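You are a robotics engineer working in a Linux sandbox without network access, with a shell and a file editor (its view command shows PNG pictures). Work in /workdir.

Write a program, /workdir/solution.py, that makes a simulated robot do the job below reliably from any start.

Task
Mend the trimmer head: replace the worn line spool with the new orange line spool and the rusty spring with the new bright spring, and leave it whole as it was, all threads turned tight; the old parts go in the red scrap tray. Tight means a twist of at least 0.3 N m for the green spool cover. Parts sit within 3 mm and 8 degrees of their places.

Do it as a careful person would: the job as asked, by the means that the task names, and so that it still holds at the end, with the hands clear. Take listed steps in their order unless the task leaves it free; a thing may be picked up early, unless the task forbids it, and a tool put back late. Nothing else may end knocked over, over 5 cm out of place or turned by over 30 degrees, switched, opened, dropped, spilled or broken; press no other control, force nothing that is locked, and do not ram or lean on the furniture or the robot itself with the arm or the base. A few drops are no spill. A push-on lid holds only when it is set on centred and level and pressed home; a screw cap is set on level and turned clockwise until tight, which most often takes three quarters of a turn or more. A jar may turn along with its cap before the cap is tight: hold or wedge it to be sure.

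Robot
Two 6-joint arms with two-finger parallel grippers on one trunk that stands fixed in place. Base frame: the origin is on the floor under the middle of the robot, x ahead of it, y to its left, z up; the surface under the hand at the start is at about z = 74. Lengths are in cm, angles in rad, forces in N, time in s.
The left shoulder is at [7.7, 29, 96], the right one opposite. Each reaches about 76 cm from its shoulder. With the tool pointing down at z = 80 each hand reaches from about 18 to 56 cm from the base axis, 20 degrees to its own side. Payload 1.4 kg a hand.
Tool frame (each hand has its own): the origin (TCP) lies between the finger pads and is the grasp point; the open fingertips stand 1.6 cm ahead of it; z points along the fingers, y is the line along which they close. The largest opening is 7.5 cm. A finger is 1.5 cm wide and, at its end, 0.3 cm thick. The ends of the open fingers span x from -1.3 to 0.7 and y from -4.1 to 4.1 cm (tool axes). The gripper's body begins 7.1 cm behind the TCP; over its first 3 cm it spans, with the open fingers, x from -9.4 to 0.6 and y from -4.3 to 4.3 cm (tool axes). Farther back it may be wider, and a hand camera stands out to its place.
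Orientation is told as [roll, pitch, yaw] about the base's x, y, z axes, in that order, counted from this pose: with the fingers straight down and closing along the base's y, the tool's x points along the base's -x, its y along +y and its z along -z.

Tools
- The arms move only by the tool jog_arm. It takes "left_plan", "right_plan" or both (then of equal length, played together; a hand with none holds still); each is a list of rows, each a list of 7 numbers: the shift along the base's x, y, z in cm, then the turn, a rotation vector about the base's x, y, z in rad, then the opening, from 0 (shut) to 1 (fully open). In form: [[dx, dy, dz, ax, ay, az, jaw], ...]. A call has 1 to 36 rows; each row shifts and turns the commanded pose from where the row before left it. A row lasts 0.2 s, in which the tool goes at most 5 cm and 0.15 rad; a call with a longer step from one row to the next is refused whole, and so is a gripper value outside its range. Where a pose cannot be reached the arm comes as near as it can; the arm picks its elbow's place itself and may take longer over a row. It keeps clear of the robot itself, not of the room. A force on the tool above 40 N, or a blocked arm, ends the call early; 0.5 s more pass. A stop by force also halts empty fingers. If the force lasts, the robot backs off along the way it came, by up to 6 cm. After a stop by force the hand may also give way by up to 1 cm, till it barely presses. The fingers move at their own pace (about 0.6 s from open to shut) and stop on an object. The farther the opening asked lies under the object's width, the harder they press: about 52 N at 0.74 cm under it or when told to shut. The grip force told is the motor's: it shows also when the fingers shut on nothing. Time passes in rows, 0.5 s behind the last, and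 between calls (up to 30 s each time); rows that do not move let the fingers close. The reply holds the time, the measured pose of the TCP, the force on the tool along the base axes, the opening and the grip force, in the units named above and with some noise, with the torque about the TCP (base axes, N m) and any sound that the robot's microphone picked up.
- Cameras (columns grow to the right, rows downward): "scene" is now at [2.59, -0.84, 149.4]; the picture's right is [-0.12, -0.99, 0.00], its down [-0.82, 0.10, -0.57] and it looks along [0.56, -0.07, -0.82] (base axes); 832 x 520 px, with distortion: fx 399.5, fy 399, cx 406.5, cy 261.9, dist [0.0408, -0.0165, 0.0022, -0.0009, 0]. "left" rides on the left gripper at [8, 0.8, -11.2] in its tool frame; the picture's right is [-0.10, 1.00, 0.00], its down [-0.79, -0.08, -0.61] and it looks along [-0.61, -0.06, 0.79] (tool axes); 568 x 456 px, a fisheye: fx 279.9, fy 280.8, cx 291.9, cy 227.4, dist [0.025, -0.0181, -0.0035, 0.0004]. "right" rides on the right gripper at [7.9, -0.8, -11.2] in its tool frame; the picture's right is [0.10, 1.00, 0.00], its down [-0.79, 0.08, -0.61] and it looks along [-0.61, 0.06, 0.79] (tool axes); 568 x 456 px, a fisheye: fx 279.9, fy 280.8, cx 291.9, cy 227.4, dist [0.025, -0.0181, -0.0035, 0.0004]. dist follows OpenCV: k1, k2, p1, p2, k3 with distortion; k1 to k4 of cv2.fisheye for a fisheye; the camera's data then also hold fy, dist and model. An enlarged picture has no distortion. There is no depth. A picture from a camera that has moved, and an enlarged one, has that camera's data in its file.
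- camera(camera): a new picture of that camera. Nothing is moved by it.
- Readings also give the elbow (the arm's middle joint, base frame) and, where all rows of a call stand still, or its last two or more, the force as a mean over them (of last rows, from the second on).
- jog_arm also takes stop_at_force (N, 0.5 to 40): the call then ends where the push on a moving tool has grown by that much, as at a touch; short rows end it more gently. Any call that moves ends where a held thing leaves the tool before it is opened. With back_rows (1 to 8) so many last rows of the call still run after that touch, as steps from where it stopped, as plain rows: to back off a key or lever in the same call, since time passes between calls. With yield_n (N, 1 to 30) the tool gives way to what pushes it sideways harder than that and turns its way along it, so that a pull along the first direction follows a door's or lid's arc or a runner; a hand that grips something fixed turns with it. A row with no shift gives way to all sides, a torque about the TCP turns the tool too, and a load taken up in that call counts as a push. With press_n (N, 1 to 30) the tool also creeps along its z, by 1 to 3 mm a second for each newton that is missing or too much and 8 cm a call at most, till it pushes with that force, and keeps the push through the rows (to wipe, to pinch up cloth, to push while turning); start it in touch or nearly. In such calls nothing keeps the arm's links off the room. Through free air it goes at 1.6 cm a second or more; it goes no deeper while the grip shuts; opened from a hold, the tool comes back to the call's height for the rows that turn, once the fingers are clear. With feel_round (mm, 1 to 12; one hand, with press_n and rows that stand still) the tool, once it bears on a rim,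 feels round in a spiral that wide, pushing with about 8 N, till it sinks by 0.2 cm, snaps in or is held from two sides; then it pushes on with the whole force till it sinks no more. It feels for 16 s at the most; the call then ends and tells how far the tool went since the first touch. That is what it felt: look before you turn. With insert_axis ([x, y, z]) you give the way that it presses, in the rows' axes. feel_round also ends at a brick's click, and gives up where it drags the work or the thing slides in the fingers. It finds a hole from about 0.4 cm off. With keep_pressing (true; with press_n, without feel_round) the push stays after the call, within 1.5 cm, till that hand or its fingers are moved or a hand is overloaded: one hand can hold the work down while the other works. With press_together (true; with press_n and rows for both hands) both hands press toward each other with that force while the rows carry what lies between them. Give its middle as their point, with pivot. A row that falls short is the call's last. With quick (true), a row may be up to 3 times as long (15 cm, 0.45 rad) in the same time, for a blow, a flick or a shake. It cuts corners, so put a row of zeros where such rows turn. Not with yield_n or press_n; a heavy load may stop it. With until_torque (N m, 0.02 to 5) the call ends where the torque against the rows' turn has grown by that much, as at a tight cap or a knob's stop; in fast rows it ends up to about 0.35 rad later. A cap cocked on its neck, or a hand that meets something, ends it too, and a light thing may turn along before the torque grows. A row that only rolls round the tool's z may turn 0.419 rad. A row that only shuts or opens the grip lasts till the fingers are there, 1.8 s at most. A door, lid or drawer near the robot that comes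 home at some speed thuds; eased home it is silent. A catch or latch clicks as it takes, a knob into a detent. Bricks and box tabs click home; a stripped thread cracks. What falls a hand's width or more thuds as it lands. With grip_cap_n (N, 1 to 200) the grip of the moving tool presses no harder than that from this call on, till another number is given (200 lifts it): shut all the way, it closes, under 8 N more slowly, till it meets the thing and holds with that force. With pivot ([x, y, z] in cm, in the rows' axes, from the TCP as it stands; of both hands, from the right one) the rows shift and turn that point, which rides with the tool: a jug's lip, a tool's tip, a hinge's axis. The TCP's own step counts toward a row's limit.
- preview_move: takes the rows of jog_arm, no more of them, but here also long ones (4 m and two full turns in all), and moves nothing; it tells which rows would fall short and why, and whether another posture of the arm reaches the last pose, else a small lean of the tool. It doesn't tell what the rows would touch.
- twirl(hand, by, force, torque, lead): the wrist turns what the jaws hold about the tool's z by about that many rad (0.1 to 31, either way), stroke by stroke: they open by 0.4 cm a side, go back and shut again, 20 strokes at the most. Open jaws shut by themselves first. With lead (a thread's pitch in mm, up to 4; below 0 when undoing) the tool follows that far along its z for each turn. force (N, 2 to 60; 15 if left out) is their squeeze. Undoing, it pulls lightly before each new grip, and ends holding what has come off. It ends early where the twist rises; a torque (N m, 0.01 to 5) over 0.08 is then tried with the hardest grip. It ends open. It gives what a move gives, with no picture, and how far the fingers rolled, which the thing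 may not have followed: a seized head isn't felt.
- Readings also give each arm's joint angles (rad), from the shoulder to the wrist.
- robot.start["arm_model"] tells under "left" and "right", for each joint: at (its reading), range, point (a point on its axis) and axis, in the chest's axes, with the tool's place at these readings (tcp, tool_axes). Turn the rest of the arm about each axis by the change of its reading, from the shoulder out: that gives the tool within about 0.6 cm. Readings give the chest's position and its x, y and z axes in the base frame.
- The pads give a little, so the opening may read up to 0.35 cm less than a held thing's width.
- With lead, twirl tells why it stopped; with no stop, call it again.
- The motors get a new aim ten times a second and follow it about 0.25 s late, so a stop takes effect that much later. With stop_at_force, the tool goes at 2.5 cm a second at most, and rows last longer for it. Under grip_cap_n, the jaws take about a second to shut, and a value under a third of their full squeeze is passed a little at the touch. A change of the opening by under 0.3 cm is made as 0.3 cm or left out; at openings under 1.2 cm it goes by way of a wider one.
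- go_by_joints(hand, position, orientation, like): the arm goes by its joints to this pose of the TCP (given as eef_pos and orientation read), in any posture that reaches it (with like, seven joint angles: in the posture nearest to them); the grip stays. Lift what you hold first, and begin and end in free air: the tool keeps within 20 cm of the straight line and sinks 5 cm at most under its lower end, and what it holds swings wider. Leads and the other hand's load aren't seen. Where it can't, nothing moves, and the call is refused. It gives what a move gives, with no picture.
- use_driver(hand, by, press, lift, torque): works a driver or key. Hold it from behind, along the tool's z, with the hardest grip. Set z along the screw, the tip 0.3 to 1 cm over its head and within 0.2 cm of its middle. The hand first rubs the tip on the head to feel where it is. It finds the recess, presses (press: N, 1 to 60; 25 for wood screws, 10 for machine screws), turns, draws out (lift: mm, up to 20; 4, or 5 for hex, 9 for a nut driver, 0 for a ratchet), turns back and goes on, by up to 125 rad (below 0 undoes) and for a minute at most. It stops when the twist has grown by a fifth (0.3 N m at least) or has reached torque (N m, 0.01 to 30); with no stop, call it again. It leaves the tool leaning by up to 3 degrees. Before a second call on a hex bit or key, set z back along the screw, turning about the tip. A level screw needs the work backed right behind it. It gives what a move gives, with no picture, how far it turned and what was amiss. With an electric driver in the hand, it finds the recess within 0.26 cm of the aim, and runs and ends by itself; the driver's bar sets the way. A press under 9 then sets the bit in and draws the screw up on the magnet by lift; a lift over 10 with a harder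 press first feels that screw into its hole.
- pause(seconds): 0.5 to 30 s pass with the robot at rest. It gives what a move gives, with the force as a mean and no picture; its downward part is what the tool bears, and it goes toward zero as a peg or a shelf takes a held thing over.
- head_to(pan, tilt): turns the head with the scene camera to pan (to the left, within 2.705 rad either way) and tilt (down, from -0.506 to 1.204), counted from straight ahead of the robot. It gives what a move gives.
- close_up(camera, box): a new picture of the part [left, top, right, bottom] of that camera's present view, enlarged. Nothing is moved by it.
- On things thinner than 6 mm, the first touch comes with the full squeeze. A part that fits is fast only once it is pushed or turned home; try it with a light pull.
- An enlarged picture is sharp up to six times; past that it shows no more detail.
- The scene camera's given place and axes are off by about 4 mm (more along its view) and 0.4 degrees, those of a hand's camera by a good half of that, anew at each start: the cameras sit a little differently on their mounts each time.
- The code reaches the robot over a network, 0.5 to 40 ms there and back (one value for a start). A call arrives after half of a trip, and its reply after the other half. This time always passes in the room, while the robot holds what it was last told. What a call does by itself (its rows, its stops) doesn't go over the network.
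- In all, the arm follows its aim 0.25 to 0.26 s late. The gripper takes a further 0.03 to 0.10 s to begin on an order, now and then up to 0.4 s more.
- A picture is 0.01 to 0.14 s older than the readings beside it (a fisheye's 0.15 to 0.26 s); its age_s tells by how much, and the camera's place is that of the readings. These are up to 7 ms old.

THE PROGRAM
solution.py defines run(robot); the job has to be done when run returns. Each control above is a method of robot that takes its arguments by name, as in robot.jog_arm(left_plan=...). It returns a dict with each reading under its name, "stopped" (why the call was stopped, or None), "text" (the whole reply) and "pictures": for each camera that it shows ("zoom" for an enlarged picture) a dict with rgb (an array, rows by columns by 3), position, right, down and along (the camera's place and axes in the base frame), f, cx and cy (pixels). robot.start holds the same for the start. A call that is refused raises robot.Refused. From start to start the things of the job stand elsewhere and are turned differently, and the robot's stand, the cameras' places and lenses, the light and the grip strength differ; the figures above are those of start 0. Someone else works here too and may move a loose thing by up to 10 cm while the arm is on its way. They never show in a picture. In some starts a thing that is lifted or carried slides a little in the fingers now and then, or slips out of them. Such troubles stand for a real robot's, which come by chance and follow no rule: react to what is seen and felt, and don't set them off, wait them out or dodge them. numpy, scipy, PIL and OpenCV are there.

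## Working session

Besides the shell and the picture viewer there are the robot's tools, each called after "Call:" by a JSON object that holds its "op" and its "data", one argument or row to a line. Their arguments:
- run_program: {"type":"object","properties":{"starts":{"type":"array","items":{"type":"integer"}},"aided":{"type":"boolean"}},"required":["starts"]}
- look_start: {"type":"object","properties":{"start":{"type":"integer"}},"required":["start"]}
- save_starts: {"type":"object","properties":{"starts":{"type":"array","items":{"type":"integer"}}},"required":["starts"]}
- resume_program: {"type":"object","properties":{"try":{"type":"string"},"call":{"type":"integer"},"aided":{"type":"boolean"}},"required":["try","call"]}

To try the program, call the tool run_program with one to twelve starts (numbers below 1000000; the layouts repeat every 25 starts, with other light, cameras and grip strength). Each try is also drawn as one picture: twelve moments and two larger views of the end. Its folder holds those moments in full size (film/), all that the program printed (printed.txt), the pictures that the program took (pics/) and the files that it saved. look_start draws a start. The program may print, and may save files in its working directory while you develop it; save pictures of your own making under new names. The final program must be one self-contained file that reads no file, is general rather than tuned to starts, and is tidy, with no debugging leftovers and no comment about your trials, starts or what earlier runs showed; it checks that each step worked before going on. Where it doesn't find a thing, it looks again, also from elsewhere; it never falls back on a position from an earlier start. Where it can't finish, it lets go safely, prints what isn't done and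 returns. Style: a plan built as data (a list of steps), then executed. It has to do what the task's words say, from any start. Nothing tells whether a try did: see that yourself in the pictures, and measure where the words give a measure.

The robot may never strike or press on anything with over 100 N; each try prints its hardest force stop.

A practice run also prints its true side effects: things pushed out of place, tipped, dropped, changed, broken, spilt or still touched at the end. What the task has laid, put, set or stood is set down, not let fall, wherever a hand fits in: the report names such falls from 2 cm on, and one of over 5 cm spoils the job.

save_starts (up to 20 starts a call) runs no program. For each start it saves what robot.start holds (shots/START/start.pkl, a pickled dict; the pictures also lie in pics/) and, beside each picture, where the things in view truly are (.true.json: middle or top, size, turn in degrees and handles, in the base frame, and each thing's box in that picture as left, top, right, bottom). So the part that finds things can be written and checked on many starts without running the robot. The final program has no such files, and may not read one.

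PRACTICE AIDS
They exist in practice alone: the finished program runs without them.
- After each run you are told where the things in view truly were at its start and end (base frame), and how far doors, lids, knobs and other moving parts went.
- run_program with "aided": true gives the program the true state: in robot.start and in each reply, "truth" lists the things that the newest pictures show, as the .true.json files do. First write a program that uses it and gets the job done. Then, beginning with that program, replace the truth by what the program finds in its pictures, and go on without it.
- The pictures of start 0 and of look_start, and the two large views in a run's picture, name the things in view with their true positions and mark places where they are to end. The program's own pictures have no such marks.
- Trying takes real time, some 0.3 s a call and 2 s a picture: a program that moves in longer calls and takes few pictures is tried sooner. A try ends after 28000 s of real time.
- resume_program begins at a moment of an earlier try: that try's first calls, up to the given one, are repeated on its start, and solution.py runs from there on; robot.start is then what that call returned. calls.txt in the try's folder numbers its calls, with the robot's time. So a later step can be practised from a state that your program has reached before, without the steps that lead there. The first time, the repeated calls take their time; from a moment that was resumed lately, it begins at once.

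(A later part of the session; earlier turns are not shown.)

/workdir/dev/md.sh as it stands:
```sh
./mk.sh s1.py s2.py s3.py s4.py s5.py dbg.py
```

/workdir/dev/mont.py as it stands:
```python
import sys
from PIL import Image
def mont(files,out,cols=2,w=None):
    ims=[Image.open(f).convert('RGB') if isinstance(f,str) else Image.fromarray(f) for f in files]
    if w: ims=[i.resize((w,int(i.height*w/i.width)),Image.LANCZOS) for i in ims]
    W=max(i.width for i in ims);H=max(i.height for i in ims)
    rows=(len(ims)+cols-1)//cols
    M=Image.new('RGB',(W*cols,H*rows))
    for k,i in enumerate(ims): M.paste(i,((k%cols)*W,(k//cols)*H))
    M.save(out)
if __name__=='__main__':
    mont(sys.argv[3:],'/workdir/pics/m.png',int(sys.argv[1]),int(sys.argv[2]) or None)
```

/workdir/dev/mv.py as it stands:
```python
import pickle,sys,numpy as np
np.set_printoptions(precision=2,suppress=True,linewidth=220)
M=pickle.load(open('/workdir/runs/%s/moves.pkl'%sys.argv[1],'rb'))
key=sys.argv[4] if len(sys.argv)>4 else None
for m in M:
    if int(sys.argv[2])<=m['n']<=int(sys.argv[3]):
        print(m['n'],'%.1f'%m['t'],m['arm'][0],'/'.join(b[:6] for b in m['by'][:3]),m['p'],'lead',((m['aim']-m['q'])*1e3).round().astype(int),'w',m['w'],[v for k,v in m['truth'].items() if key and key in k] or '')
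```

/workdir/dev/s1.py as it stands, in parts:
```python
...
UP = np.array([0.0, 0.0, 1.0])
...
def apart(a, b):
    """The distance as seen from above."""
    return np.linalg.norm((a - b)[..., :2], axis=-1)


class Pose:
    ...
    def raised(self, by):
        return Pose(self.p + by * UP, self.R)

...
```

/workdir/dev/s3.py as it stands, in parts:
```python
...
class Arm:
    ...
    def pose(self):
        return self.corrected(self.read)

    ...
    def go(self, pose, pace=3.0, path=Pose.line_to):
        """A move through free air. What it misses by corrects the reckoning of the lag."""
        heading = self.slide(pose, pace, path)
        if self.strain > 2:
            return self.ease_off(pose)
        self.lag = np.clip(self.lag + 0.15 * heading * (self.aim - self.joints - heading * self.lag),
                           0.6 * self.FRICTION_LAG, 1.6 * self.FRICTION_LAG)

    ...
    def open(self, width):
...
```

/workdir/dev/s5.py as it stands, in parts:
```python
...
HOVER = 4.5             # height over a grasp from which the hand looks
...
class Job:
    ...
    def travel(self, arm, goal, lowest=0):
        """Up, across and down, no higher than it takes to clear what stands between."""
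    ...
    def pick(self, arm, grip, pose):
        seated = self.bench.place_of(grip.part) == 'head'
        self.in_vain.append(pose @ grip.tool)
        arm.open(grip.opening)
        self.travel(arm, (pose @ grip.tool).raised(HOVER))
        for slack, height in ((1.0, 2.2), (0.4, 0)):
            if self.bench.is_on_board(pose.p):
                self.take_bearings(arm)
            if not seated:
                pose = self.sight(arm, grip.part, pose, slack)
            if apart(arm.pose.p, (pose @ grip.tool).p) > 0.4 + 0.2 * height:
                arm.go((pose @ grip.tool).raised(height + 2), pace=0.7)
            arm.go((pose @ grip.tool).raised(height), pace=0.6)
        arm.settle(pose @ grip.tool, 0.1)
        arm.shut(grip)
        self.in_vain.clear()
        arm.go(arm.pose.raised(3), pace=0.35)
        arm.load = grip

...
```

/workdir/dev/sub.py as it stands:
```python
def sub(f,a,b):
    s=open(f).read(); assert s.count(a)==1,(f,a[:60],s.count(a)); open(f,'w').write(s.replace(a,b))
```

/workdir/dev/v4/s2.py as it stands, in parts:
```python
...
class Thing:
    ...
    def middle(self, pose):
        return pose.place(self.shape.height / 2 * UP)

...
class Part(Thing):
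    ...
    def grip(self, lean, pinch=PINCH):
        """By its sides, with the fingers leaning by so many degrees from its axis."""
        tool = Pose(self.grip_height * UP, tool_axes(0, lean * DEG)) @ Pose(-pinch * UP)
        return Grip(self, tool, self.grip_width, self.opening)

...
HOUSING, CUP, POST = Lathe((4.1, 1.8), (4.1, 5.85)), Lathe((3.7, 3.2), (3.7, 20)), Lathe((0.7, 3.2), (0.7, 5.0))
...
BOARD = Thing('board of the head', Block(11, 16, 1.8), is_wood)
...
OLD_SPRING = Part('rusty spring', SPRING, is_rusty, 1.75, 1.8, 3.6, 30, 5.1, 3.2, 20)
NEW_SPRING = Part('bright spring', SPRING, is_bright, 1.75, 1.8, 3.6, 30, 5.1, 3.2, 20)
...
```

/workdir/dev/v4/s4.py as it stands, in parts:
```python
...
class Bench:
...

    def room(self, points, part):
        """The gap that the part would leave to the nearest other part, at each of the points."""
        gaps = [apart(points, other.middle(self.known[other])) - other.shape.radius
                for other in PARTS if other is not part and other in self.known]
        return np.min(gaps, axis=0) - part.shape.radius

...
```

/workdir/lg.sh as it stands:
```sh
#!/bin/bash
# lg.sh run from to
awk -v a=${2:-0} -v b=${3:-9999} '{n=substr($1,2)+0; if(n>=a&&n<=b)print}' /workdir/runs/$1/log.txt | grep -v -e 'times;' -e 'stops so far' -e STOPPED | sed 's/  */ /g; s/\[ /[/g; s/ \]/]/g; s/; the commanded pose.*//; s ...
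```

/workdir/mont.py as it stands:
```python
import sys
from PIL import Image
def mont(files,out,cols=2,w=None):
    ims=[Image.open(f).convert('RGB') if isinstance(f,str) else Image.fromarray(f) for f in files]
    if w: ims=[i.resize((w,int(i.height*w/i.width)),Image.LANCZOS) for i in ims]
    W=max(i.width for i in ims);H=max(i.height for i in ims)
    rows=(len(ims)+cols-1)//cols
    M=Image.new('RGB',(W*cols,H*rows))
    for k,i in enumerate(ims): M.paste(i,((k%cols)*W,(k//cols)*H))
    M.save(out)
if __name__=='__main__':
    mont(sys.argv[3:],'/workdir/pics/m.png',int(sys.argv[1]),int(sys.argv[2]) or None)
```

```bash
cd /workdir; python3 dev/mv.py 033_start6 256 270 | cut -c1-220;  python3 dev/mv.py 033_start9 275 290 | cut -c1-220; ./lg.sh 033_start9 252 290 | grep -v 'fit#.* S ' | cut -c1-190 | grep -e LEG -e rusty; cat dev/t16.py
```

```text
257 453.0 l carrie/close_/take_b [51.14 -7.93 83.07] lead [  4  18  -2  -6 -19  18] w 3.8 
259 454.2 l carrie/close_/sight [51.63 -6.74 82.4 ] lead [  4  17  -2  -6 -19  18] w 3.8 
261 456.5 l follow/slide/go [50.91 -7.39 81.8 ] lead [  9 -40  15 -16 -24  15] w 3.8 
262 458.1 l follow/slide/go [51.05 -7.66 81.12] lead [ 9 28  6 -4 -7 10] w 3.8 
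263 459.1 l carrie/close_/take_b [51.07 -7.7  81.15] lead [ 9 28  3  3 -1 11] w 3.8 
265 460.4 l carrie/close_/sight [51.16 -7.77 81.17] lead [ 9 28  3  3 -1 11] w 3.8 
267 463.2 l follow/slide/go [51.17 -7.74 81.13] lead [ 12  65   3 -31  40 -13] w 3.82 
268 464.2 l ease_o/go/pick [51.54 -7.79 81.98] lead [ 2  6 17 -6  3  2] w 3.8 
269 465.2 l let_go/carry_/run [51.53 -7.78 81.98] lead [ 2  7 16 -6  3  1] w 3.8 
275 490.4 l open/pick/bring [19.89 46.65 99.98] lead [ -3 -18  11  10  11 -15] w 3.81 
276 495.9 l follow/slide/go [50.73 12.13 82.8 ] lead [  4  24 -21 -12 -20  13] w 3.81 
277 496.9 l carrie/close_/take_b [50.75 12.13 82.8 ] lead [  4  23 -20 -12 -18  14] w 3.81 
279 498.1 l carrie/close_/sight [50.75 12.21 82.75] lead [  4  23 -19 -12 -18  14] w 3.81 
281 500.7 l follow/slide/go [50.64 12.13 80.87] lead [  6  22  23 -23 -11  14] w 3.81 
282 501.7 l carrie/close_/take_b [50.62 12.13 80.85] lead [  6  24  19 -20 -13  11] w 3.81 
284 502.9 l carrie/close_/sight [50.67 12.11 80.86] lead [  6  22  22 -22 -11  12] w 3.81 
286 505.5 l follow/slide/go [50.68 12.14 79.89] lead [ 13  43  32 -56  18  13] w 3.81 
287 506.4 l settle/pick/bring [50.69 12.14 79.82] lead [ 20  58  24 -70  42   0] w 3.84 
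288 507.3 l ease_o/settle/pick [50.73 12.2  80.03] lead [ 3  3  0 -3  5  0] w 3.81 
289 508.3 l let_go/carry_/run [50.73 12.2  80.03] lead [ 3  3  0 -3  5  0] w 3.81 
[252 428s] INJECTED rusty spring [-0.35, -0.35, 1.5] 0 0 ([50.4, 11.2, 78.2], -85.0, 90)
[252 428s] Trouble in "put the rusty spring in the scrap tray": injected drop
[262 442s] SEEN rusty spring [50.81 11.47 77.51] 90 ([50.4, 11.2, 78.2], -85.0, 90)
[272 458s] fit#61 H rusty spring m0.47 [50.75 11.52 77.68] d [-0.06 0.05 0.18] ax [57.1 5.1] ([50.4, 11.2, 78.2], -85.0, 90)
[272 458s] SEEN rusty spring [50.77 11.57 77.49] 90 ([50.4, 11.2, 78.2], -85.0, 90)
[274 466s] LEG rusty spring mat left lean ends open 3.800001 [49.38 11.45 77.49] 90 [44.4 0. 74.3] 90 z [0.05 -0.5 -0.87] [-0. -0.26 -0.97]
[280 498s] fit#63 H rusty spring m0.57 [50.74 11.54 77.77] d [-0.03 -0.03 0.29] ax [57.1 5.] ([50.4, 11.2, 78.2], -85.0, 90)
[285 503s] fit#65 H rusty spring m0.53 [50.74 11.53 77.72] d [0. -0.01 -0.05] ax [57.1 5.1] ([50.4, 11.2, 78.2], -85.0, 90)
[288 507s] Trouble in "put the rusty spring in the scrap tray": something holds the left hand back
exec(open('off.py').read())
names=[]
for a in sys.argv[1:]:
    run,n,th=a.split(':'); F=[f for f in fits(run) if f['n']>=int(n) and th in f['thing']]; f=max([f for f in F if f['k']==F[0]['k']],key=lambda f:f['match'])
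    v=view_of(run,f); draw(v,THINGS[f['thing']],[Pose(*f['fit']),Pose(*F[0]['guess'])],'c%d'%len(names)); names.append('pics/c%d.png'%len(names)); print(a,f['n'],'%.2f'%f['match'])
import os; os.system('cd /workdir; python3 mont.py 4 380 '+' '.join(names))
```

```bash
cd /workdir; for r in runs/0{1,2,3}*; do [ -f $r/log.txt ] && grep -H -a 'STOP' $r/log.txt | grep -a -i -e 'left the' -e 'slip' -e 'leave' -e 'held' -e 'no longer' | cut -c1-150; done | head -40; for r in runs/0{1,2,3}*; do grep -H -a -i -e 'slip' -e 'left the' $r/printed.txt | cut -c1-220; done | head -40
```

```text
runs/021_start0/log.txt:[149 265s]   STOPPED stopped in row 7 (left hand): the held thing left the tool; the commanded pose is now the measured one 0.
runs/021_start0/log.txt:[259 437s]   STOPPED stopped in row 10 (right hand): the held thing left the tool; the commanded pose is now the measured one 
runs/021_start0/log.txt:[282 471s]   STOPPED stopped in row 6 (right hand): the held thing left the tool; the commanded pose is now the measured one 7
runs/022_start14/log.txt:[312 484s]   STOP stopped in row 9 (right hand): the held thing left the tool; the commanded pose is now the 7.5 1.3 {'bright
runs/029_start22/log.txt:[160 276s]   STOP stopped in row 7 (right hand): the held thing left the tool, the comma 7.48 0.0 {'bright s': ([39.6, 15.9, 
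runs/029_start24/log.txt:[358 569s]   STOP stopped in row 11 (right hand): the held thing left the tool, the comm 6.01 0.0 {'bright s': ([50.9, -7.0, 
runs/031_start1/log.txt:[230 390s]   STOP stopped in row 9 (right hand): the held thing left the tool, the comma 7.45 0.0 {'bright s': ([45.1, 21.1, 7
runs/031_start14/log.txt:[294 504s]   STOP stopped in row 8 (right hand): the held thing left the tool, the comma 7.5 0.4 {'bright s': ([36.0, 5.4, 75
runs/032_start14/log.txt:[198 342s]   STOP stopped in row 8 (right hand): the held thing left the tool, the comma 7.5 0.04 {'bright s': ([36.0, 5.4, 7
runs/021_start0/printed.txt:[149] Trouble in "unscrew the cover and set it aside": the left arm was stopped: stopped in row 7 (left hand): the held thing left the tool; the commanded pose is now the measured one
runs/021_start0/printed.txt:[259] Trouble in "put the rusty spring in the scrap tray": the right arm was stopped: stopped in row 10 (right hand): the held thing left the tool; the commanded pose is now the measured one
runs/021_start0/printed.txt:[282] Trouble in "put the rusty spring in the scrap tray": the right arm was stopped: stopped in row 6 (right hand): the held thing left the tool; the commanded pose is now the measured one
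runs/022_start14/printed.txt:[312] Trouble in "set the orange spool over the spring": the right arm was stopped: stopped in row 9 (right hand): the held thing left the tool; the commanded pose is now the measured one
runs/029_start22/printed.txt:[160] Trouble in "put the worn spool in the scrap tray": the right arm's move ended early: stopped in row 7 (right hand): the held thing left the tool; the commanded pose is now the measured 
runs/029_start24/printed.txt:[358] Trouble in "set the cover on and screw it tight": the right arm's move ended early: stopped in row 11 (right hand): the held thing left the tool; the commanded pose is now the measured 
runs/031_start1/printed.txt:[230] Trouble in "put the worn spool in the scrap tray": the right arm's move ended early: stopped in row 9 (right hand): the held thing left the tool; the commanded pose is now the measured o
runs/031_start14/printed.txt:[294] Trouble in "put the worn spool in the scrap tray": the right arm's move ended early: stopped in row 8 (right hand): the held thing left the tool; the commanded pose is now the measured 
runs/032_start14/printed.txt:[198] Trouble in "put the worn spool in the scrap tray": the right arm's move ended early: stopped in row 8 (right hand): the held thing left the tool; the commanded pose is now the measured 
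```

```bash
cd /workdir/dev; cat > /tmp/e.py <<'EOF'
from sub import sub
sub('s4.py', '''    def room(self, points, part):''', '''    def way_in(self, point, closing):
        """From where fingers that close along this line come to the point: above, and clear of the housing's rim."""
        inward = (self.known[BOARD].p - point) * [1, 1, 0]
        return UP + 0.2 * (inward - inward @ closing * closing) * (np.linalg.norm(inward) < CUP.radius)

    def room(self, points, part):''')
sub('s5.py', '''        self.in_vain.append(pose @ grip.tool)
        arm.open(grip.opening)
        self.travel(arm, (pose @ grip.tool).raised(HOVER))
''', '''        back = self.bench.way_in(grip.part.middle(pose), (pose @ grip.tool).R[:, 1])
        self.in_vain.append(pose @ grip.tool)
        arm.open(grip.opening)
        self.travel(arm, Pose(HOVER * back) @ pose @ grip.tool)
''')
sub('s5.py', '''            if apart(arm.pose.p, (pose @ grip.tool).p) > 0.4 + 0.2 * height:
                arm.go((pose @ grip.tool).raised(height + 2), pace=0.7)
            arm.go((pose @ grip.tool).raised(height), pace=0.6)
''', '''            upper, lower = (Pose(k * back) @ pose @ grip.tool for k in (height + 2, height))
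            if apart(arm.pose.p, upper.p) > 0.4 + 0.2 * height:
                arm.go(upper, pace=0.7)
            arm.go(lower, pace=0.6)
''')
EOF
PYTHONPATH=. python3 /tmp/e.py; cat > sc.py <<'EOF'
SCENS = {
 1: [('pick', OLD_SPRING, [-0.5, 0, 0.8], 0, 0)],
 2: [('pick', OLD_SPRING, [0, 0.5, 1.5], 0, 0)],
 3: [('pick', OLD_SPRING, [0, -0.5, 0.8], 0, 0)],
 4: [('pick', OLD_SPRING, [0.5, 0, 1.5], 0, 0)],
 5: [('pick', OLD_SPRING, [0.35, -0.35, 1.5], 0, 0)],
 6: [('pick', OLD_SPRING, [-1.8, 0, 0], 45, 90)],
 7: [('pick', OLD_SPRING, [0.35, 0.35, 1.5], 0, 0)],
 8: [('pick', OLD_SPRING, [-0.35, 0.35, 1.5], 0, 0)],
 9: [('pick', OLD_SPRING, [-0.35, -0.35, 1.5], 0, 0)],
 13: [('pick', OLD_SPRING, [1.8, 0, 0], 45, 90)],
 14: [('insert', NEW_SPRING, [-1.5, 0.5, 0], 20, 90)],
 23: [('pick', OLD_SPRING, [0, -2.0, 1.5], 30, 0)],
}
EOF
./mi.sh
```

```text
(no output)
```

Call:
{"op": "run_program", "data": {
  "starts": [1,2,3,4,5,6,7,8,9,13,14,23],
  "aided": true
}}

```text
start 1: the program ran to its end; ended at 1031 s after 694 calls; force stops 0; side effects: none; picture: runs/034_start1/film.png
truly, at the start (base frame, cm): bright spring middle [45.1, 21.1, 75.4], turned -151.0 degrees; orange line spool middle [43.1, 29.8, 76.9], turned -113.0 degrees; green spool cover middle [51.0, 3.0, 80.2], turned -90.0 degrees; worn line spool middle [51.0, 3.0, 80.1], turned -90.0 degrees; trimmer scrap top [54.5, -35.0, 74.4], turned -90.0 degrees
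truly, at the end (base frame, cm): orange line spool middle [51.0, 3.0, 80.1], turned -143.0 degrees; green spool cover middle [51.0, 3.0, 80.2], turned -37.0 degrees; worn line spool middle [53.9, -32.3, 77.3], turned -128.0 degrees; rusty spring middle [56.2, -40.2, 75.4], turned 1.0 degrees; trimmer scrap top [54.5, -35.0, 74.4], turned -90.0 degrees
[238] Trouble in "put the rusty spring in the scrap tray": injected drop
[626] real 1220s, cpu 78s, pics 118

start 2: the program ran to its end; ended at 1165 s after 853 calls; force stops 0; side effects: none; picture: runs/034_start2/film.png
truly, at the start (base frame, cm): bright spring middle [44.1, 13.5, 75.4], turned 8.0 degrees; orange line spool middle [50.5, 36.5, 76.9], turned -77.0 degrees; green spool cover middle [51.0, 3.0, 80.2], turned -90.0 degrees; worn line spool middle [51.0, 3.0, 80.1], turned -90.0 degrees; trimmer scrap top [54.5, -35.0, 74.4], turned -90.0 degrees
truly, at the end (base frame, cm): bright spring middle [50.9, 3.0, 78.6], turned 0.0 degrees; orange line spool middle [51.0, 3.1, 80.1], turned -117.0 degrees; green spool cover middle [51.0, 3.0, 80.2], turned -98.0 degrees; worn line spool middle [54.0, -31.9, 77.3], turned -128.0 degrees; rusty spring middle [52.5, -39.8, 75.3], turned 0.0 degrees; trimmer scrap top [54.5, -35.0, 74.4], turned -90.0 degrees
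[241] Trouble in "put the rusty spring in the scrap tray": injected drop
[277] Trouble in "put the rusty spring in the scrap tray": something holds the left hand back
[312] Trouble in "put the rusty spring in the scrap tray": something holds the left hand back
[525] Trouble in "set the cover on and screw it tight": the left hand does not see the spool cover where it was
[709] real 1332s, cpu 103s, pics 150

start 3: the program ran to its end; ended at 1153 s after 842 calls; force stops 0; side effects: none; picture: runs/034_start3/film.png
truly, at the start (base frame, cm): bright spring middle [51.3, 22.0, 75.4], turned 81.0 degrees; orange line spool middle [45.8, 29.6, 76.9], turned -85.0 degrees; green spool cover middle [51.0, 3.0, 80.2], turned -90.0 degrees; worn line spool middle [51.0, 3.0, 80.1], turned -90.0 degrees; trimmer scrap top [54.5, -35.0, 74.4], turned -90.0 degrees
truly, at the end (base frame, cm): orange line spool middle [51.0, 3.0, 80.1], turned -115.0 degrees; green spool cover middle [51.0, 3.0, 80.2], turned -77.0 degrees; worn line spool middle [53.7, -32.2, 77.3], turned -129.0 degrees; rusty spring middle [56.5, -39.7, 75.8], turned 117.0 degrees; trimmer scrap top [54.5, -35.0, 74.4], turned -90.0 degrees
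[232] Trouble in "put the rusty spring in the scrap tray": injected drop
[264] Trouble in "put the rusty spring in the scrap tray": the right hand does not see the rusty spring where it was
[298] Trouble in "put the rusty spring in the scrap tray": something holds the left hand back
[711] real 1361s, cpu 111s, pics 145

start 4: the program ran to its end; ended at 964 s after 625 calls; force stops 0; side effects: none; picture: runs/034_start4/film.png
truly, at the start (base frame, cm): bright spring middle [50.2, 47.2, 75.4], turned 24.0 degrees; orange line spool middle [40.1, 18.5, 76.9], turned -143.0 degrees; green spool cover middle [51.0, 13.0, 80.2], turned -90.0 degrees; worn line spool middle [51.0, 13.0, 80.1], turned -90.0 degrees; trimmer scrap top [54.5, -25.0, 74.4], turned -90.0 degrees; red scrap tray middle [54.5, -25.0, 75.5], turned -90.0 degrees
truly, at the end (base frame, cm): orange line spool middle [51.1, 13.0, 80.1], turned -146.0 degrees; green spool cover middle [51.0, 13.0, 80.2], turned -153.0 degrees; worn line spool middle [54.0, -22.3, 77.3], turned -125.0 degrees; rusty spring middle [57.0, -30.4, 75.8], turned -96.0 degrees; trimmer scrap top [54.5, -25.0, 74.4], turned -90.0 degrees
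[208] Trouble in "put the rusty spring in the scrap tray": injected drop
[241] Trouble in "put the rusty spring in the scrap tray": the right hand does not see the rusty spring where it was
[582] real 1158s, cpu 96s, pics 118

start 5: the program ran to its end; ended at 952 s after 667 calls; force stops 0; side effects: none; picture: runs/034_start5/film.png
truly, at the start (base frame, cm): orange line spool middle [42.0, 16.5, 76.9], turned 169.0 degrees; green spool cover middle [51.0, 3.0, 80.2], turned -90.0 degrees; worn line spool middle [51.0, 3.0, 80.1], turned -90.0 degrees; trimmer scrap top [54.5, -35.0, 74.4], turned -90.0 degrees
truly, at the end (base frame, cm): bright spring middle [50.9, 3.0, 78.6], turned 121.0 degrees; orange line spool middle [51.0, 2.9, 80.1], turned 159.0 degrees; green spool cover middle [51.0, 3.0, 80.2], turned -116.0 degrees; worn line spool middle [54.2, -32.1, 77.3], turned -129.0 degrees; rusty spring middle [56.6, -40.1, 75.8], turned -89.0 degrees; trimmer scrap top [54.5, -35.0, 74.4], turned -90.0 degrees
[279] Trouble in "put the rusty spring in the scrap tray": injected drop
[629] real 1130s, cpu 54s, pics 107

start 6: the program ran to its end; ended at 911 s after 601 calls; force stops 0; side effects: none; picture: runs/034_start6/film.png
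truly, at the start (base frame, cm): bright spring middle [54.5, 13.4, 75.4], turned -54.0 degrees; orange line spool middle [55.4, 27.1, 76.9], turned -1.0 degrees; green spool cover middle [51.0, -7.0, 80.2], turned -90.0 degrees; worn line spool middle [51.0, -7.0, 80.1], turned -90.0 degrees; trimmer scrap top [54.5, -45.0, 74.4], turned -90.0 degrees
truly, at the end (base frame, cm): bright spring middle [50.9, -7.0, 78.6], turned -81.0 degrees; orange line spool middle [51.0, -7.0, 80.1], turned -38.0 degrees; green spool cover middle [51.0, -7.0, 80.2], turned -12.0 degrees; worn line spool middle [53.9, -42.0, 77.3], turned -129.0 degrees; rusty spring middle [56.6, -50.0, 75.8], turned -128.0 degrees; trimmer scrap top [54.5, -45.0, 74.4], turned -90.0 degrees; red scrap tray middle [54.5, -45.0, 75.5], turned -90.0 degrees
[227] Trouble in "put the rusty spring in the scrap tray": injected drop
[564] real 1060s, cpu 48s, pics 107

start 7: the program ran to its end; ended at 1041 s after 722 calls; force stops 0; side effects: none; picture: runs/034_start7/film.png
truly, at the start (base frame, cm): bright spring middle [58.3, 29.4, 75.4], turned 130.0 degrees; orange line spool middle [35.1, 37.0, 76.9], turned -112.0 degrees; green spool cover middle [51.0, 3.0, 80.2], turned -90.0 degrees; worn line spool middle [51.0, 3.0, 80.1], turned -90.0 degrees; trimmer scrap top [54.5, -35.0, 74.4], turned -90.0 degrees
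truly, at the end (base frame, cm): orange line spool middle [51.0, 3.0, 80.1], turned -158.0 degrees; green spool cover middle [51.0, 3.0, 80.2], turned -110.0 degrees; worn line spool middle [54.1, -31.9, 77.3], turned -129.0 degrees; rusty spring middle [56.2, -40.4, 75.4], turned -179.0 degrees; trimmer scrap top [54.5, -35.0, 74.4], turned -90.0 degrees; red scrap tray middle [54.5, -35.0, 75.5], turned -90.0 degrees
[253] Trouble in "put the rusty spring in the scrap tray": injected drop
[646] real 1230s, cpu 81s, pics 120

start 8: the program ran to its end; ended at 1114 s after 805 calls; force stops 0; side effects: none; picture: runs/034_start8/film.png
truly, at the start (base frame, cm): bright spring middle [45.5, 16.7, 75.4], turned -89.0 degrees; orange line spool middle [72.1, 34.7, 76.9], turned -40.0 degrees; green spool cover middle [51.0, 3.0, 80.2], turned -90.0 degrees; worn line spool middle [51.0, 3.0, 80.1], turned -90.0 degrees; trimmer scrap top [54.5, -35.0, 74.4], turned -90.0 degrees; red scrap tray middle [54.5, -35.0, 75.5], turned -90.0 degrees
truly, at the end (base frame, cm): bright spring middle [51.0, 3.0, 78.6], turned -103.0 degrees; orange line spool middle [51.0, 3.0, 80.1], turned -75.0 degrees; green spool cover middle [51.0, 3.0, 80.2], turned -145.0 degrees; worn line spool middle [53.9, -32.3, 77.3], turned -129.0 degrees; rusty spring middle [57.6, -40.2, 75.8], turned -80.0 degrees; trimmer scrap top [54.5, -35.0, 74.4], turned -90.0 degrees; red scrap tray middle [54.5, -35.0, 75.5], turned -90.0 degrees
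[242] Trouble in "put the rusty spring in the scrap tray": injected drop
[277] Trouble in "put the rusty spring in the scrap tray": something holds the right hand back
[313] Trouble in "put the rusty spring in the scrap tray": something holds the right hand back
[716] real 1253s, cpu 76s, pics 143

start 9: the program ran to its end; ended at 1048 s after 704 calls; force stops 0; side effects: none; picture: runs/034_start9/film.png
truly, at the start (base frame, cm): bright spring middle [50.0, 46.2, 75.4], turned 130.0 degrees; orange line spool middle [36.3, 19.2, 76.9], turned -44.0 degrees; green spool cover middle [51.0, 13.0, 80.2], turned -90.0 degrees; worn line spool middle [51.0, 13.0, 80.1], turned -90.0 degrees; trimmer scrap top [54.5, -25.0, 74.4], turned -90.0 degrees; red scrap tray middle [54.5, -25.0, 75.5], turned -90.0 degrees
truly, at the end (base frame, cm): orange line spool middle [50.9, 13.0, 80.1], turned -45.0 degrees; green spool cover middle [51.0, 13.0, 80.2], turned -26.0 degrees; worn line spool middle [54.0, -22.5, 77.3], turned -112.0 degrees; rusty spring middle [57.0, -30.0, 75.4], turned 90.0 degrees; trimmer scrap top [54.5, -25.0, 74.4], turned -90.0 degrees
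[185] Trouble in "put the worn spool in the scrap tray": the right arm's move ended early: stopped in row 8 (right hand): the held thing left the tool; the commanded pose is now the measured one
[262] Trouble in "put the rusty spring in the scrap tray": injected drop
[638] real 1233s, cpu 84s, pics 126

start 13: the program ran to its end; ended at 940 s after 639 calls; force stops 0; side effects: none; picture: runs/034_start13/film.png
truly, at the start (base frame, cm): bright spring middle [40.9, -4.3, 75.4], turned -93.0 degrees; orange line spool middle [62.7, 23.4, 76.9], turned 7.0 degrees; green spool cover middle [51.0, -12.0, 80.2], turned -90.0 degrees; worn line spool middle [51.0, -12.0, 80.1], turned -90.0 degrees; trimmer scrap top [54.5, -50.0, 74.4], turned -90.0 degrees; red scrap tray middle [54.5, -50.0, 75.5], turned -90.0 degrees; leaflet middle [73.1, -13.8, 87.3], turned -97.0 degrees
truly, at the end (base frame, cm): orange line spool middle [51.0, -12.0, 80.1], turned -30.0 degrees; green spool cover middle [51.0, -12.0, 80.2], turned -33.0 degrees; worn line spool middle [53.7, -46.9, 77.3], turned -130.0 degrees; rusty spring middle [52.6, -54.9, 75.8], turned -69.0 degrees; trimmer scrap top [54.5, -50.0, 74.4], turned -90.0 degrees; red scrap tray middle [54.5, -50.0, 75.5], turned -90.0 degrees
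[235] Trouble in "put the rusty spring in the scrap tray": injected drop
[617] real 1093s, cpu 48s, pics 113

start 14: the program ran to its end; ended at 980 s after 656 calls; force stops 0; side effects: none; picture: runs/034_start14/film.png
truly, at the start (base frame, cm): bright spring middle [36.0, 5.4, 75.4], turned -64.0 degrees; orange line spool middle [55.1, 3.8, 76.9], turned -108.0 degrees; green spool cover middle [51.0, -17.0, 80.2], turned -90.0 degrees; worn line spool middle [51.0, -17.0, 80.1], turned -90.0 degrees; trimmer scrap top [54.5, -55.0, 74.4], turned -90.0 degrees; red scrap tray middle [54.5, -55.0, 75.5], turned -90.0 degrees
truly, at the end (base frame, cm): bright spring middle [51.0, -17.0, 78.6], turned -60.0 degrees; orange line spool middle [51.0, -17.0, 80.1], turned -127.0 degrees; green spool cover middle [51.0, -17.0, 80.2], turned -26.0 degrees; worn line spool middle [53.6, -51.8, 77.3], turned -130.0 degrees; rusty spring middle [53.0, -60.2, 75.8], turned -141.0 degrees; trimmer scrap top [54.5, -55.0, 74.4], turned -90.0 degrees; red scrap tray middle [54.5, -55.0, 75.5], turned -90.0 degrees
[267] Trouble in "set the bright spring on its post": injected drop
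[612] real 1131s, cpu 64s, pics 114

start 23: the program ran to its end; ended at 892 s after 587 calls; force stops 0; side effects: none; picture: runs/034_start23/film.png
truly, at the start (base frame, cm): bright spring middle [53.2, 39.0, 75.4], turned -111.0 degrees; orange line spool middle [57.1, 23.3, 76.9], turned 153.0 degrees; green spool cover middle [51.0, -7.0, 80.2], turned -90.0 degrees; worn line spool middle [51.0, -7.0, 80.1], turned -90.0 degrees; trimmer scrap top [54.5, -45.0, 74.4], turned -90.0 degrees
truly, at the end (base frame, cm): bright spring middle [50.9, -7.0, 78.6], turned -162.0 degrees; orange line spool middle [50.9, -7.0, 80.1], turned 121.0 degrees; green spool cover middle [51.0, -7.0, 80.2], turned -13.0 degrees; worn line spool middle [54.1, -42.0, 77.3], turned -129.0 degrees; rusty spring middle [56.6, -50.0, 75.8], turned -156.0 degrees; trimmer scrap top [54.5, -45.0, 74.4], turned -90.0 degrees; red scrap tray middle [54.5, -45.0, 75.5], turned -90.0 degrees
[231] Trouble in "put the rusty spring in the scrap tray": injected drop
[564] real 1062s, cpu 52s, pics 105
```

```bash
cd /workdir/dev; mkdir -p v5; cp s[1-5].py v5/; ./md.sh
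```

```text
(no output)
```

Call:
{"op": "run_program", "data": {
  "starts": [100,101,102,103,104,105,106,107,108,109,110,111]
}}

```text
start 100: the program ran to its end; ended at 918 s after 590 calls; force stops 0; side effects: none; picture: runs/035_start100/film.png
truly, at the start (base frame, cm): bright spring middle [48.6, 27.5, 75.4], turned 79.0 degrees; orange line spool middle [62.1, 15.1, 76.9], turned 174.0 degrees; green spool cover middle [51.0, 3.0, 80.2], turned -90.0 degrees; worn line spool middle [51.0, 3.0, 80.1], turned -90.0 degrees; trimmer scrap top [54.5, -35.0, 74.4], turned -90.0 degrees; red scrap tray middle [54.5, -35.0, 75.5], turned -90.0 degrees
truly, at the end (base frame, cm): orange line spool middle [51.1, 3.1, 80.1], turned 158.0 degrees; green spool cover middle [51.0, 3.0, 80.2], turned -38.0 degrees; worn line spool middle [54.1, -31.8, 77.3], turned -128.0 degrees; rusty spring middle [52.9, -39.9, 75.8], turned -138.0 degrees; trimmer scrap top [54.5, -35.0, 74.4], turned -90.0 degrees; red scrap tray middle [54.5, -35.0, 75.5], turned -90.0 degrees
[271] Trouble in "set the bright spring on its post": the left hand does not see the bright spring where it was
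[569] real 1098s, cpu 56s, pics 103

start 101: the program ran to its end; ended at 883 s after 601 calls; force stops 0; side effects: none; picture: runs/035_start101/film.png
truly, at the start (base frame, cm): bright spring middle [45.1, 21.1, 75.4], turned -151.0 degrees; orange line spool middle [43.1, 29.8, 76.9], turned -113.0 degrees; green spool cover middle [51.0, 3.0, 80.2], turned -90.0 degrees; worn line spool middle [51.0, 3.0, 80.1], turned -90.0 degrees; trimmer scrap top [54.5, -35.0, 74.4], turned -90.0 degrees; red scrap tray middle [54.5, -35.0, 75.5], turned -90.0 degrees; leaflet middle [69.2, 3.4, 87.3], turned -87.0 degrees
truly, at the end (base frame, cm): bright spring middle [50.9, 3.0, 78.6], turned -174.0 degrees; orange line spool middle [51.0, 3.0, 80.1], turned -145.0 degrees; green spool cover middle [51.0, 3.0, 80.2], turned -38.0 degrees; worn line spool middle [53.6, -32.1, 77.3], turned -129.0 degrees; rusty spring middle [55.5, -40.2, 75.8], turned -139.0 degrees; trimmer scrap top [54.5, -35.0, 74.4], turned -90.0 degrees; red scrap tray middle [54.5, -35.0, 75.5], turned -90.0 degrees
[582] real 1063s, cpu 48s, pics 99

start 102: the program ran to its end; ended at 854 s after 565 calls; force stops 0; side effects: none; picture: runs/035_start102/film.png
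truly, at the start (base frame, cm): bright spring middle [44.1, 13.5, 75.4], turned 8.0 degrees; orange line spool middle [50.6, 36.4, 76.9], turned -78.0 degrees; green spool cover middle [51.0, 3.0, 80.2], turned -90.0 degrees; worn line spool middle [51.0, 3.0, 80.1], turned -90.0 degrees; trimmer scrap top [54.5, -35.0, 74.4], turned -90.0 degrees
truly, at the end (base frame, cm): bright spring middle [50.9, 3.0, 78.6], turned 2.0 degrees; orange line spool middle [51.0, 3.0, 80.1], turned -117.0 degrees; green spool cover middle [51.0, 3.0, 80.2], turned -26.0 degrees; worn line spool middle [53.9, -32.2, 77.3], turned -129.0 degrees; rusty spring middle [56.7, -40.0, 75.8], turned -137.0 degrees; trimmer scrap top [54.5, -35.0, 74.4], turned -90.0 degrees
[545] real 1014s, cpu 46s, pics 94

start 103: the program ran to its end; ended at 874 s after 586 calls; force stops 0; side effects: none; picture: runs/035_start103/film.png
truly, at the start (base frame, cm): bright spring middle [51.3, 22.0, 75.4], turned 81.0 degrees; orange line spool middle [45.8, 29.6, 76.9], turned -85.0 degrees; green spool cover middle [51.0, 3.0, 80.2], turned -90.0 degrees; worn line spool middle [51.0, 3.0, 80.1], turned -90.0 degrees; trimmer scrap top [54.5, -35.0, 74.4], turned -90.0 degrees
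truly, at the end (base frame, cm): bright spring middle [50.9, 3.0, 78.6], turned 60.0 degrees; orange line spool middle [51.0, 3.0, 80.1], turned -118.0 degrees; green spool cover middle [51.0, 3.0, 80.2], turned -139.0 degrees; worn line spool middle [54.2, -32.1, 77.3], turned -129.0 degrees; rusty spring middle [56.8, -40.2, 75.8], turned -129.0 degrees; trimmer scrap top [54.5, -35.0, 74.4], turned -90.0 degrees
[565] real 1018s, cpu 50s, pics 97

start 104: the program ran to its end; ended at 843 s after 559 calls; force stops 0; side effects: none; picture: runs/035_start104/film.png
truly, at the start (base frame, cm): bright spring middle [50.2, 47.2, 75.4], turned 24.0 degrees; orange line spool middle [40.1, 18.5, 76.9], turned -143.0 degrees; green spool cover middle [51.0, 13.0, 80.2], turned -90.0 degrees; worn line spool middle [51.0, 13.0, 80.1], turned -90.0 degrees; trimmer scrap top [54.5, -25.0, 74.4], turned -90.0 degrees; red scrap tray middle [54.5, -25.0, 75.5], turned -90.0 degrees
truly, at the end (base frame, cm): orange line spool middle [50.9, 13.0, 80.1], turned -145.0 degrees; green spool cover middle [51.0, 13.0, 80.2], turned -154.0 degrees; worn line spool middle [54.3, -22.0, 77.3], turned -125.0 degrees; rusty spring middle [53.7, -30.2, 75.8], turned -135.0 degrees; trimmer scrap top [54.5, -25.0, 74.4], turned -90.0 degrees
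[530] real 1018s, cpu 59s, pics 96

start 105: the program ran to its end; ended at 865 s after 555 calls; force stops 0; side effects: none; picture: runs/035_start105/film.png
truly, at the start (base frame, cm): orange line spool middle [42.0, 16.5, 76.9], turned 169.0 degrees; green spool cover middle [51.0, 3.0, 80.2], turned -90.0 degrees; worn line spool middle [51.0, 3.0, 80.1], turned -90.0 degrees; trimmer scrap top [54.5, -35.0, 74.4], turned -90.0 degrees
truly, at the end (base frame, cm): bright spring middle [50.9, 3.0, 78.6], turned 105.0 degrees; orange line spool middle [51.0, 3.0, 80.1], turned 160.0 degrees; green spool cover middle [51.0, 3.0, 80.2], turned -89.0 degrees; worn line spool middle [54.0, -32.0, 77.3], turned -127.0 degrees; rusty spring middle [56.9, -39.9, 75.8], turned -139.0 degrees; trimmer scrap top [54.5, -35.0, 74.4], turned -90.0 degrees
[244] Trouble in "set the bright spring on its post": the left hand does not see the bright spring where it was
[533] real 1040s, cpu 57s, pics 102

start 106: the program ran to its end; ended at 1029 s after 672 calls; force stops 0; side effects: none; picture: runs/035_start106/film.png
truly, at the start (base frame, cm): bright spring middle [54.5, 13.4, 75.4], turned -54.0 degrees; orange line spool middle [55.4, 27.1, 76.9], turned -1.0 degrees; green spool cover middle [51.0, -7.0, 80.2], turned -90.0 degrees; worn line spool middle [51.0, -7.0, 80.1], turned -90.0 degrees; trimmer scrap top [54.5, -45.0, 74.4], turned -90.0 degrees
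truly, at the end (base frame, cm): bright spring middle [50.9, -7.1, 78.6], turned -77.0 degrees; orange line spool middle [51.0, -7.0, 80.1], turned -32.0 degrees; green spool cover middle [51.0, -7.0, 80.2], turned -31.0 degrees; worn line spool middle [53.9, -42.1, 77.3], turned -129.0 degrees; rusty spring middle [56.6, -49.9, 75.8], turned -134.0 degrees; trimmer scrap top [54.5, -45.0, 74.4], turned -90.0 degrees; red scrap tray middle [54.5, -45.0, 75.5], turned -90.0 degrees
[322] Trouble in "set the orange spool over the spring": the left arm's move ended early: stopped in row 14 (left hand): the held thing left the tool; the commanded pose is now the measured one
[353] Trouble in "set the orange spool over the spring": the left arm's move ended early: stopped in row 8 (left hand): the held thing left the tool; the commanded pose is now the measured one
[426] Trouble in "set the cover on and screw it tight": the right hand does not see the spool cover where it was
[637] real 1199s, cpu 70s, pics 120

start 107: the program ran to its end; ended at 835 s after 565 calls; force stops 0; side effects: none; picture: runs/035_start107/film.png
truly, at the start (base frame, cm): bright spring middle [58.3, 29.4, 75.4], turned 130.0 degrees; orange line spool middle [35.1, 37.0, 76.9], turned -112.0 degrees; green spool cover middle [51.0, 3.0, 80.2], turned -90.0 degrees; worn line spool middle [51.0, 3.0, 80.1], turned -90.0 degrees; trimmer scrap top [54.5, -35.0, 74.4], turned -90.0 degrees; red scrap tray middle [54.5, -35.0, 75.5], turned -90.0 degrees
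truly, at the end (base frame, cm): orange line spool middle [51.0, 2.9, 80.1], turned -156.0 degrees; green spool cover middle [51.0, 3.0, 80.2], turned -110.0 degrees; worn line spool middle [53.6, -32.1, 77.3], turned -128.0 degrees; rusty spring middle [56.6, -40.2, 75.8], turned -138.0 degrees; trimmer scrap top [54.5, -35.0, 74.4], turned -90.0 degrees; red scrap tray middle [54.5, -35.0, 75.5], turned -90.0 degrees
[545] real 1010s, cpu 48s, pics 96

start 108: the program ran to its end; ended at 1001 s after 663 calls; force stops 0; side effects: none; picture: runs/035_start108/film.png
truly, at the start (base frame, cm): bright spring middle [45.5, 16.7, 75.4], turned -89.0 degrees; orange line spool middle [72.1, 34.7, 76.9], turned -40.0 degrees; green spool cover middle [51.0, 3.0, 80.2], turned -90.0 degrees; worn line spool middle [51.0, 3.0, 80.1], turned -90.0 degrees; trimmer scrap top [54.5, -35.0, 74.4], turned -90.0 degrees; red scrap tray middle [54.5, -35.0, 75.5], turned -90.0 degrees
truly, at the end (base frame, cm): bright spring middle [51.0, 3.0, 78.6], turned -103.0 degrees; orange line spool middle [51.0, 3.0, 80.1], turned -69.0 degrees; green spool cover middle [51.0, 3.0, 80.2], turned -80.0 degrees; worn line spool middle [53.8, -31.7, 77.3], turned -126.0 degrees; rusty spring middle [52.8, -40.2, 75.8], turned -139.0 degrees; trimmer scrap top [54.5, -35.0, 74.4], turned -90.0 degrees; red scrap tray middle [54.5, -35.0, 75.5], turned -90.0 degrees
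[318] Trouble in "set the orange spool over the spring": the left arm's move ended early: stopped in row 8 (left hand): the held thing left the tool; the commanded pose is now the measured one
[395] Trouble in "set the cover on and screw it tight": the left arm's move ended early: stopped in row 11 (left hand): the held thing left the tool; the commanded pose is now the measured one
[417] Trouble in "set the cover on and screw it tight": the left hand does not see the spool cover where it was
[623] real 1162s, cpu 74s, pics 116

start 109: the program ran to its end; ended at 894 s after 566 calls; force stops 0; side effects: none; picture: runs/035_start109/film.png
truly, at the start (base frame, cm): bright spring middle [50.0, 46.2, 75.4], turned 130.0 degrees; orange line spool middle [36.3, 19.2, 76.9], turned -44.0 degrees; green spool cover middle [51.0, 13.0, 80.2], turned -90.0 degrees; worn line spool middle [51.0, 13.0, 80.1], turned -90.0 degrees; trimmer scrap top [54.5, -25.0, 74.4], turned -90.0 degrees; red scrap tray middle [54.5, -25.0, 75.5], turned -90.0 degrees
truly, at the end (base frame, cm): orange line spool middle [50.9, 13.0, 80.1], turned -45.0 degrees; green spool cover middle [51.0, 13.0, 80.2], turned -27.0 degrees; worn line spool middle [54.0, -22.4, 77.3], turned -124.0 degrees; rusty spring middle [57.1, -30.4, 75.8], turned -135.0 degrees; trimmer scrap top [54.5, -25.0, 74.4], turned -90.0 degrees
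[256] Trouble in "set the bright spring on its post": the left hand does not see the bright spring where it was
[535] real 1095s, cpu 85s, pics 104

start 110: the program ran to its end; ended at 880 s after 594 calls; force stops 0; side effects: none; picture: runs/035_start110/film.png
truly, at the start (base frame, cm): bright spring middle [45.3, 32.0, 75.4], turned 120.0 degrees; orange line spool middle [36.9, 16.3, 76.9], turned 158.0 degrees; green spool cover middle [51.0, 3.0, 80.2], turned -90.0 degrees; worn line spool middle [51.0, 3.0, 80.1], turned -90.0 degrees; trimmer scrap top [54.5, -35.0, 74.4], turned -90.0 degrees
truly, at the end (base frame, cm): orange line spool middle [51.1, 3.0, 80.1], turned 152.0 degrees; green spool cover middle [51.0, 3.0, 80.2], turned -39.0 degrees; worn line spool middle [54.0, -32.2, 77.3], turned -129.0 degrees; rusty spring middle [56.6, -40.2, 75.8], turned -137.0 degrees; trimmer scrap top [54.5, -35.0, 74.4], turned -90.0 degrees; red scrap tray middle [54.5, -35.0, 75.5], turned -90.0 degrees
[576] real 1030s, cpu 45s, pics 95

start 111: the program ran to its end; ended at 878 s after 583 calls; force stops 0; side effects: none; picture: runs/035_start111/film.png
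truly, at the start (base frame, cm): bright spring middle [52.7, 16.9, 75.4], turned -69.0 degrees; orange line spool middle [50.5, 25.1, 76.9], turned 31.0 degrees; green spool cover middle [51.0, 3.0, 80.2], turned -90.0 degrees; worn line spool middle [51.0, 3.0, 80.1], turned -90.0 degrees; trimmer scrap top [54.5, -35.0, 74.4], turned -90.0 degrees
truly, at the end (base frame, cm): bright spring middle [51.0, 3.0, 78.6], turned -85.0 degrees; orange line spool middle [51.0, 3.0, 80.1], turned 5.0 degrees; green spool cover middle [51.0, 3.0, 80.2], turned -38.0 degrees; worn line spool middle [53.9, -32.2, 77.3], turned -129.0 degrees; rusty spring middle [56.8, -39.8, 75.8], turned -137.0 degrees; trimmer scrap top [54.5, -35.0, 74.4], turned -90.0 degrees; red scrap tray middle [54.5, -35.0, 75.5], turned -90.0 degrees
[563] real 1012s, cpu 46s, pics 97
```

View /workdir/runs/035_start108/film.png

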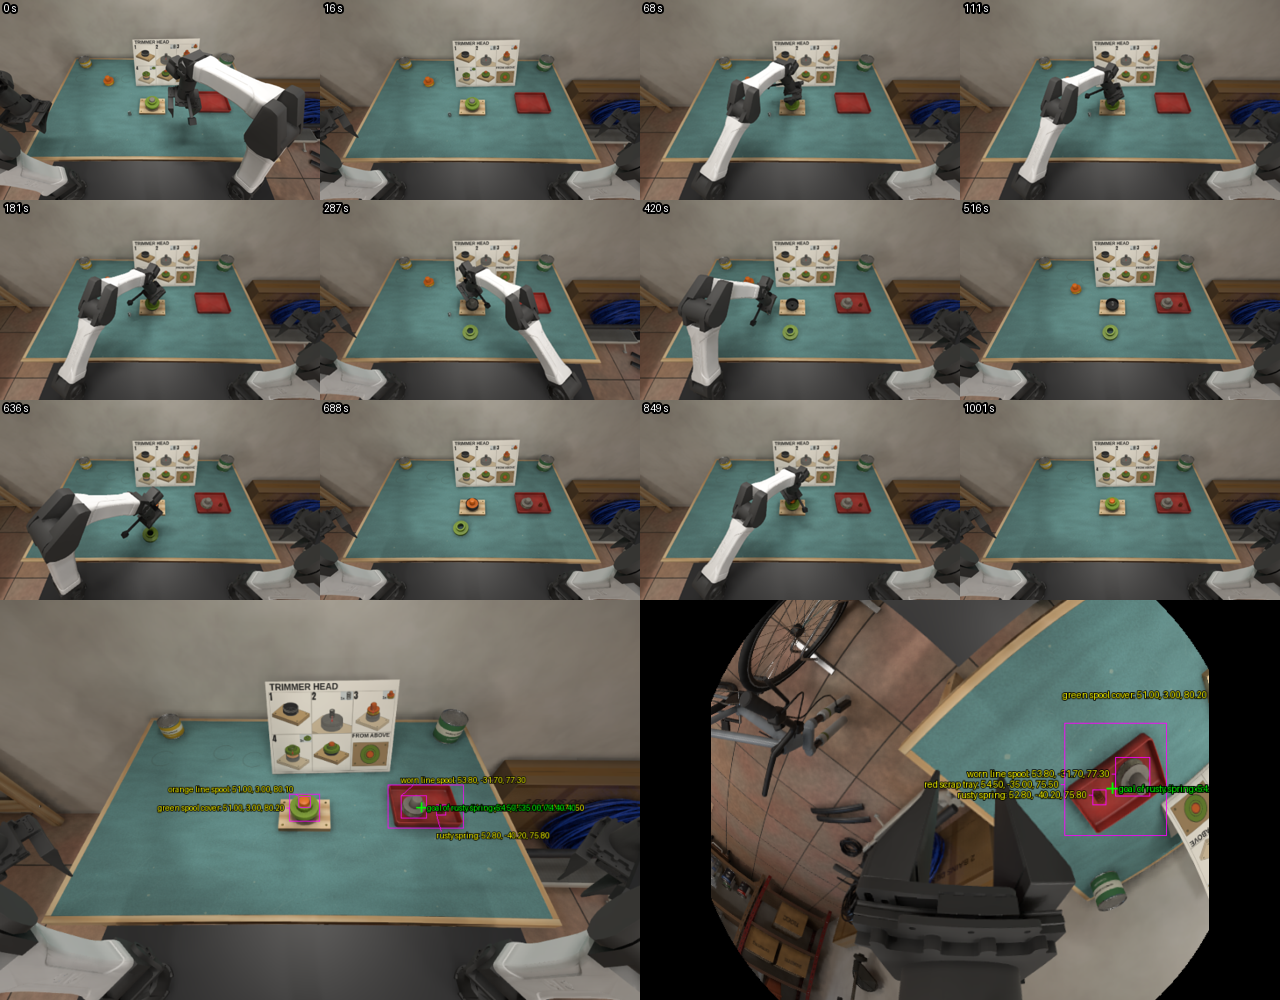

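```bash
cd /workdir; for r in runs/035*; do echo $(basename $r) $(grep -a twists $r/log.txt | tail -1 | cut -c1-200); done; ls runs/035_start108; ./lg.sh 035_start108 393 425 | grep -v 'm0.[012]' | head -40
```

```text
035_start100 [552 898s] twists 0.21 0.14 0.17 0.16 0.15 0.20 0.18 0.26 0.51 0.61 0.64 [51.77 3.61 81.22]
035_start101 [564 863s] twists 0.15 0.18 0.16 0.17 0.19 0.24 0.22 0.39 0.49 0.49 0.60 0.67 [50.68 2.61 82.16]
035_start102 [528 834s] twists 0.14 0.20 0.20 0.17 0.20 0.18 0.17 0.14 0.20 0.18 0.40 0.49 0.58 0.70 [50.8 4.35 81.66]
035_start103 [547 854s] twists 0.67 [50.99 3.36 81.96]
035_start104 [513 825s] twists 0.67 [50.52 13. 81.65]
035_start105 [516 846s] twists 0.18 0.20 0.31 0.38 0.49 0.56 0.65 [51.32 3.24 81.39]
035_start106 [620 1009s] twists 0.83 [51.02 -7.19 81.16]
035_start107 [527 813s] twists 0.17 0.19 0.20 0.18 0.20 0.21 0.22 0.20 0.24 0.36 0.40 0.52 0.55 0.65 [51.01 3.34 81.89]
035_start108 [606 982s] twists 0.20 0.22 0.16 0.20 0.20 0.47 0.52 0.61 0.66 [50.69 2.84 81.51]
035_start109 [518 874s] twists 0.17 0.19 0.17 0.17 0.19 0.18 0.17 0.19 0.21 0.38 0.44 0.52 0.58 0.67 [51.88 13.46 81.74]
035_start110 [559 860s] twists 0.17 0.16 0.12 0.15 0.15 0.16 0.18 0.32 0.38 0.50 0.58 0.61 0.67 [52.03 1.78 81.33]
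035_start111 [546 859s] twists 0.14 0.22 0.19 0.35 0.47 0.57 0.64 [51.66 3.3 82.21]
calls.txt
film
film.png
fits.pkl
log.txt
moves.pkl
pics
printed.txt
solution.py
[393 622s] settle [-0.18 0.17 -0.29] 0.4 -> [0.06 -0.08 -0.01] 0.2 in 3
[394 624s] grip [34.02 3.59 77.17] 5.01 
[395 627s] EXTRA ['stopped in row 11 (left hand): the held thing left the tool
[395 627s] STOP stopped in row 11 (left hand): the held thing left the tool, the comma 0.76 3.58 {}
[395 627s] Trouble in "set the cover on and screw it tight": the left arm's move ended early: stopped in row 11 (left hand): the held thing left the tool
[405 642s] fit#86 S spool cover m0.71 [33.47 3.47 74.81] d [-0.84 -0.02 -0.55] ax [0.5 -0.] 
[405 642s] SEEN spool cover [33.25 3.45 75.36] 0 
[406 642s] fit#87 S orange spool m0.46 [51.08 2.61 79.9] d [-0.03 0. 0.05] ax [-0.2 -0.1] 
[406 642s] fit#87 S orange spool m0.47 [51.06 2.61 79.93] d [-0.05 0. 0.09] ax [-0.2 -0.1] 
[406 642s] fit#87 S orange spool m0.31 [51.75 2.11 80.23] d [-0.03 0.29 0.57] ax [13.1 -15.7] 
[406 642s] fit#87 S orange spool m0.30 [50.06 3.24 80.47] d [0.43 1.24 0.21] ax [-15.7 26.] 
[406 642s] fit#87 S orange spool m0.31 [51.84 3.28 79.76] d [0.66 0.84 0.28] ax [50.9 25.2] 
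[406 642s] SEEN orange spool [51.12 2.61 79.85] 0 
[411 655s] fit#89 H spool cover m0.91 [33.2 3.68 75.61] d [-0.06 0.28 0.25] ax [0.2 -1.8] 
[411 655s] SEEN spool cover [33.25 3.69 75.36] 0 
[412 660s] LEG spool cover head left lean 20.0 open 7.5 [33.25 3.69 73.76] 0 [51.01 2.68 78.96] 0 z [0.25 -0.24 -0.94] [0.29 -0.18 -0.94]
[417 669s] Trouble in "set the cover on and screw it tight": the left hand does not see the spool cover where it was
```

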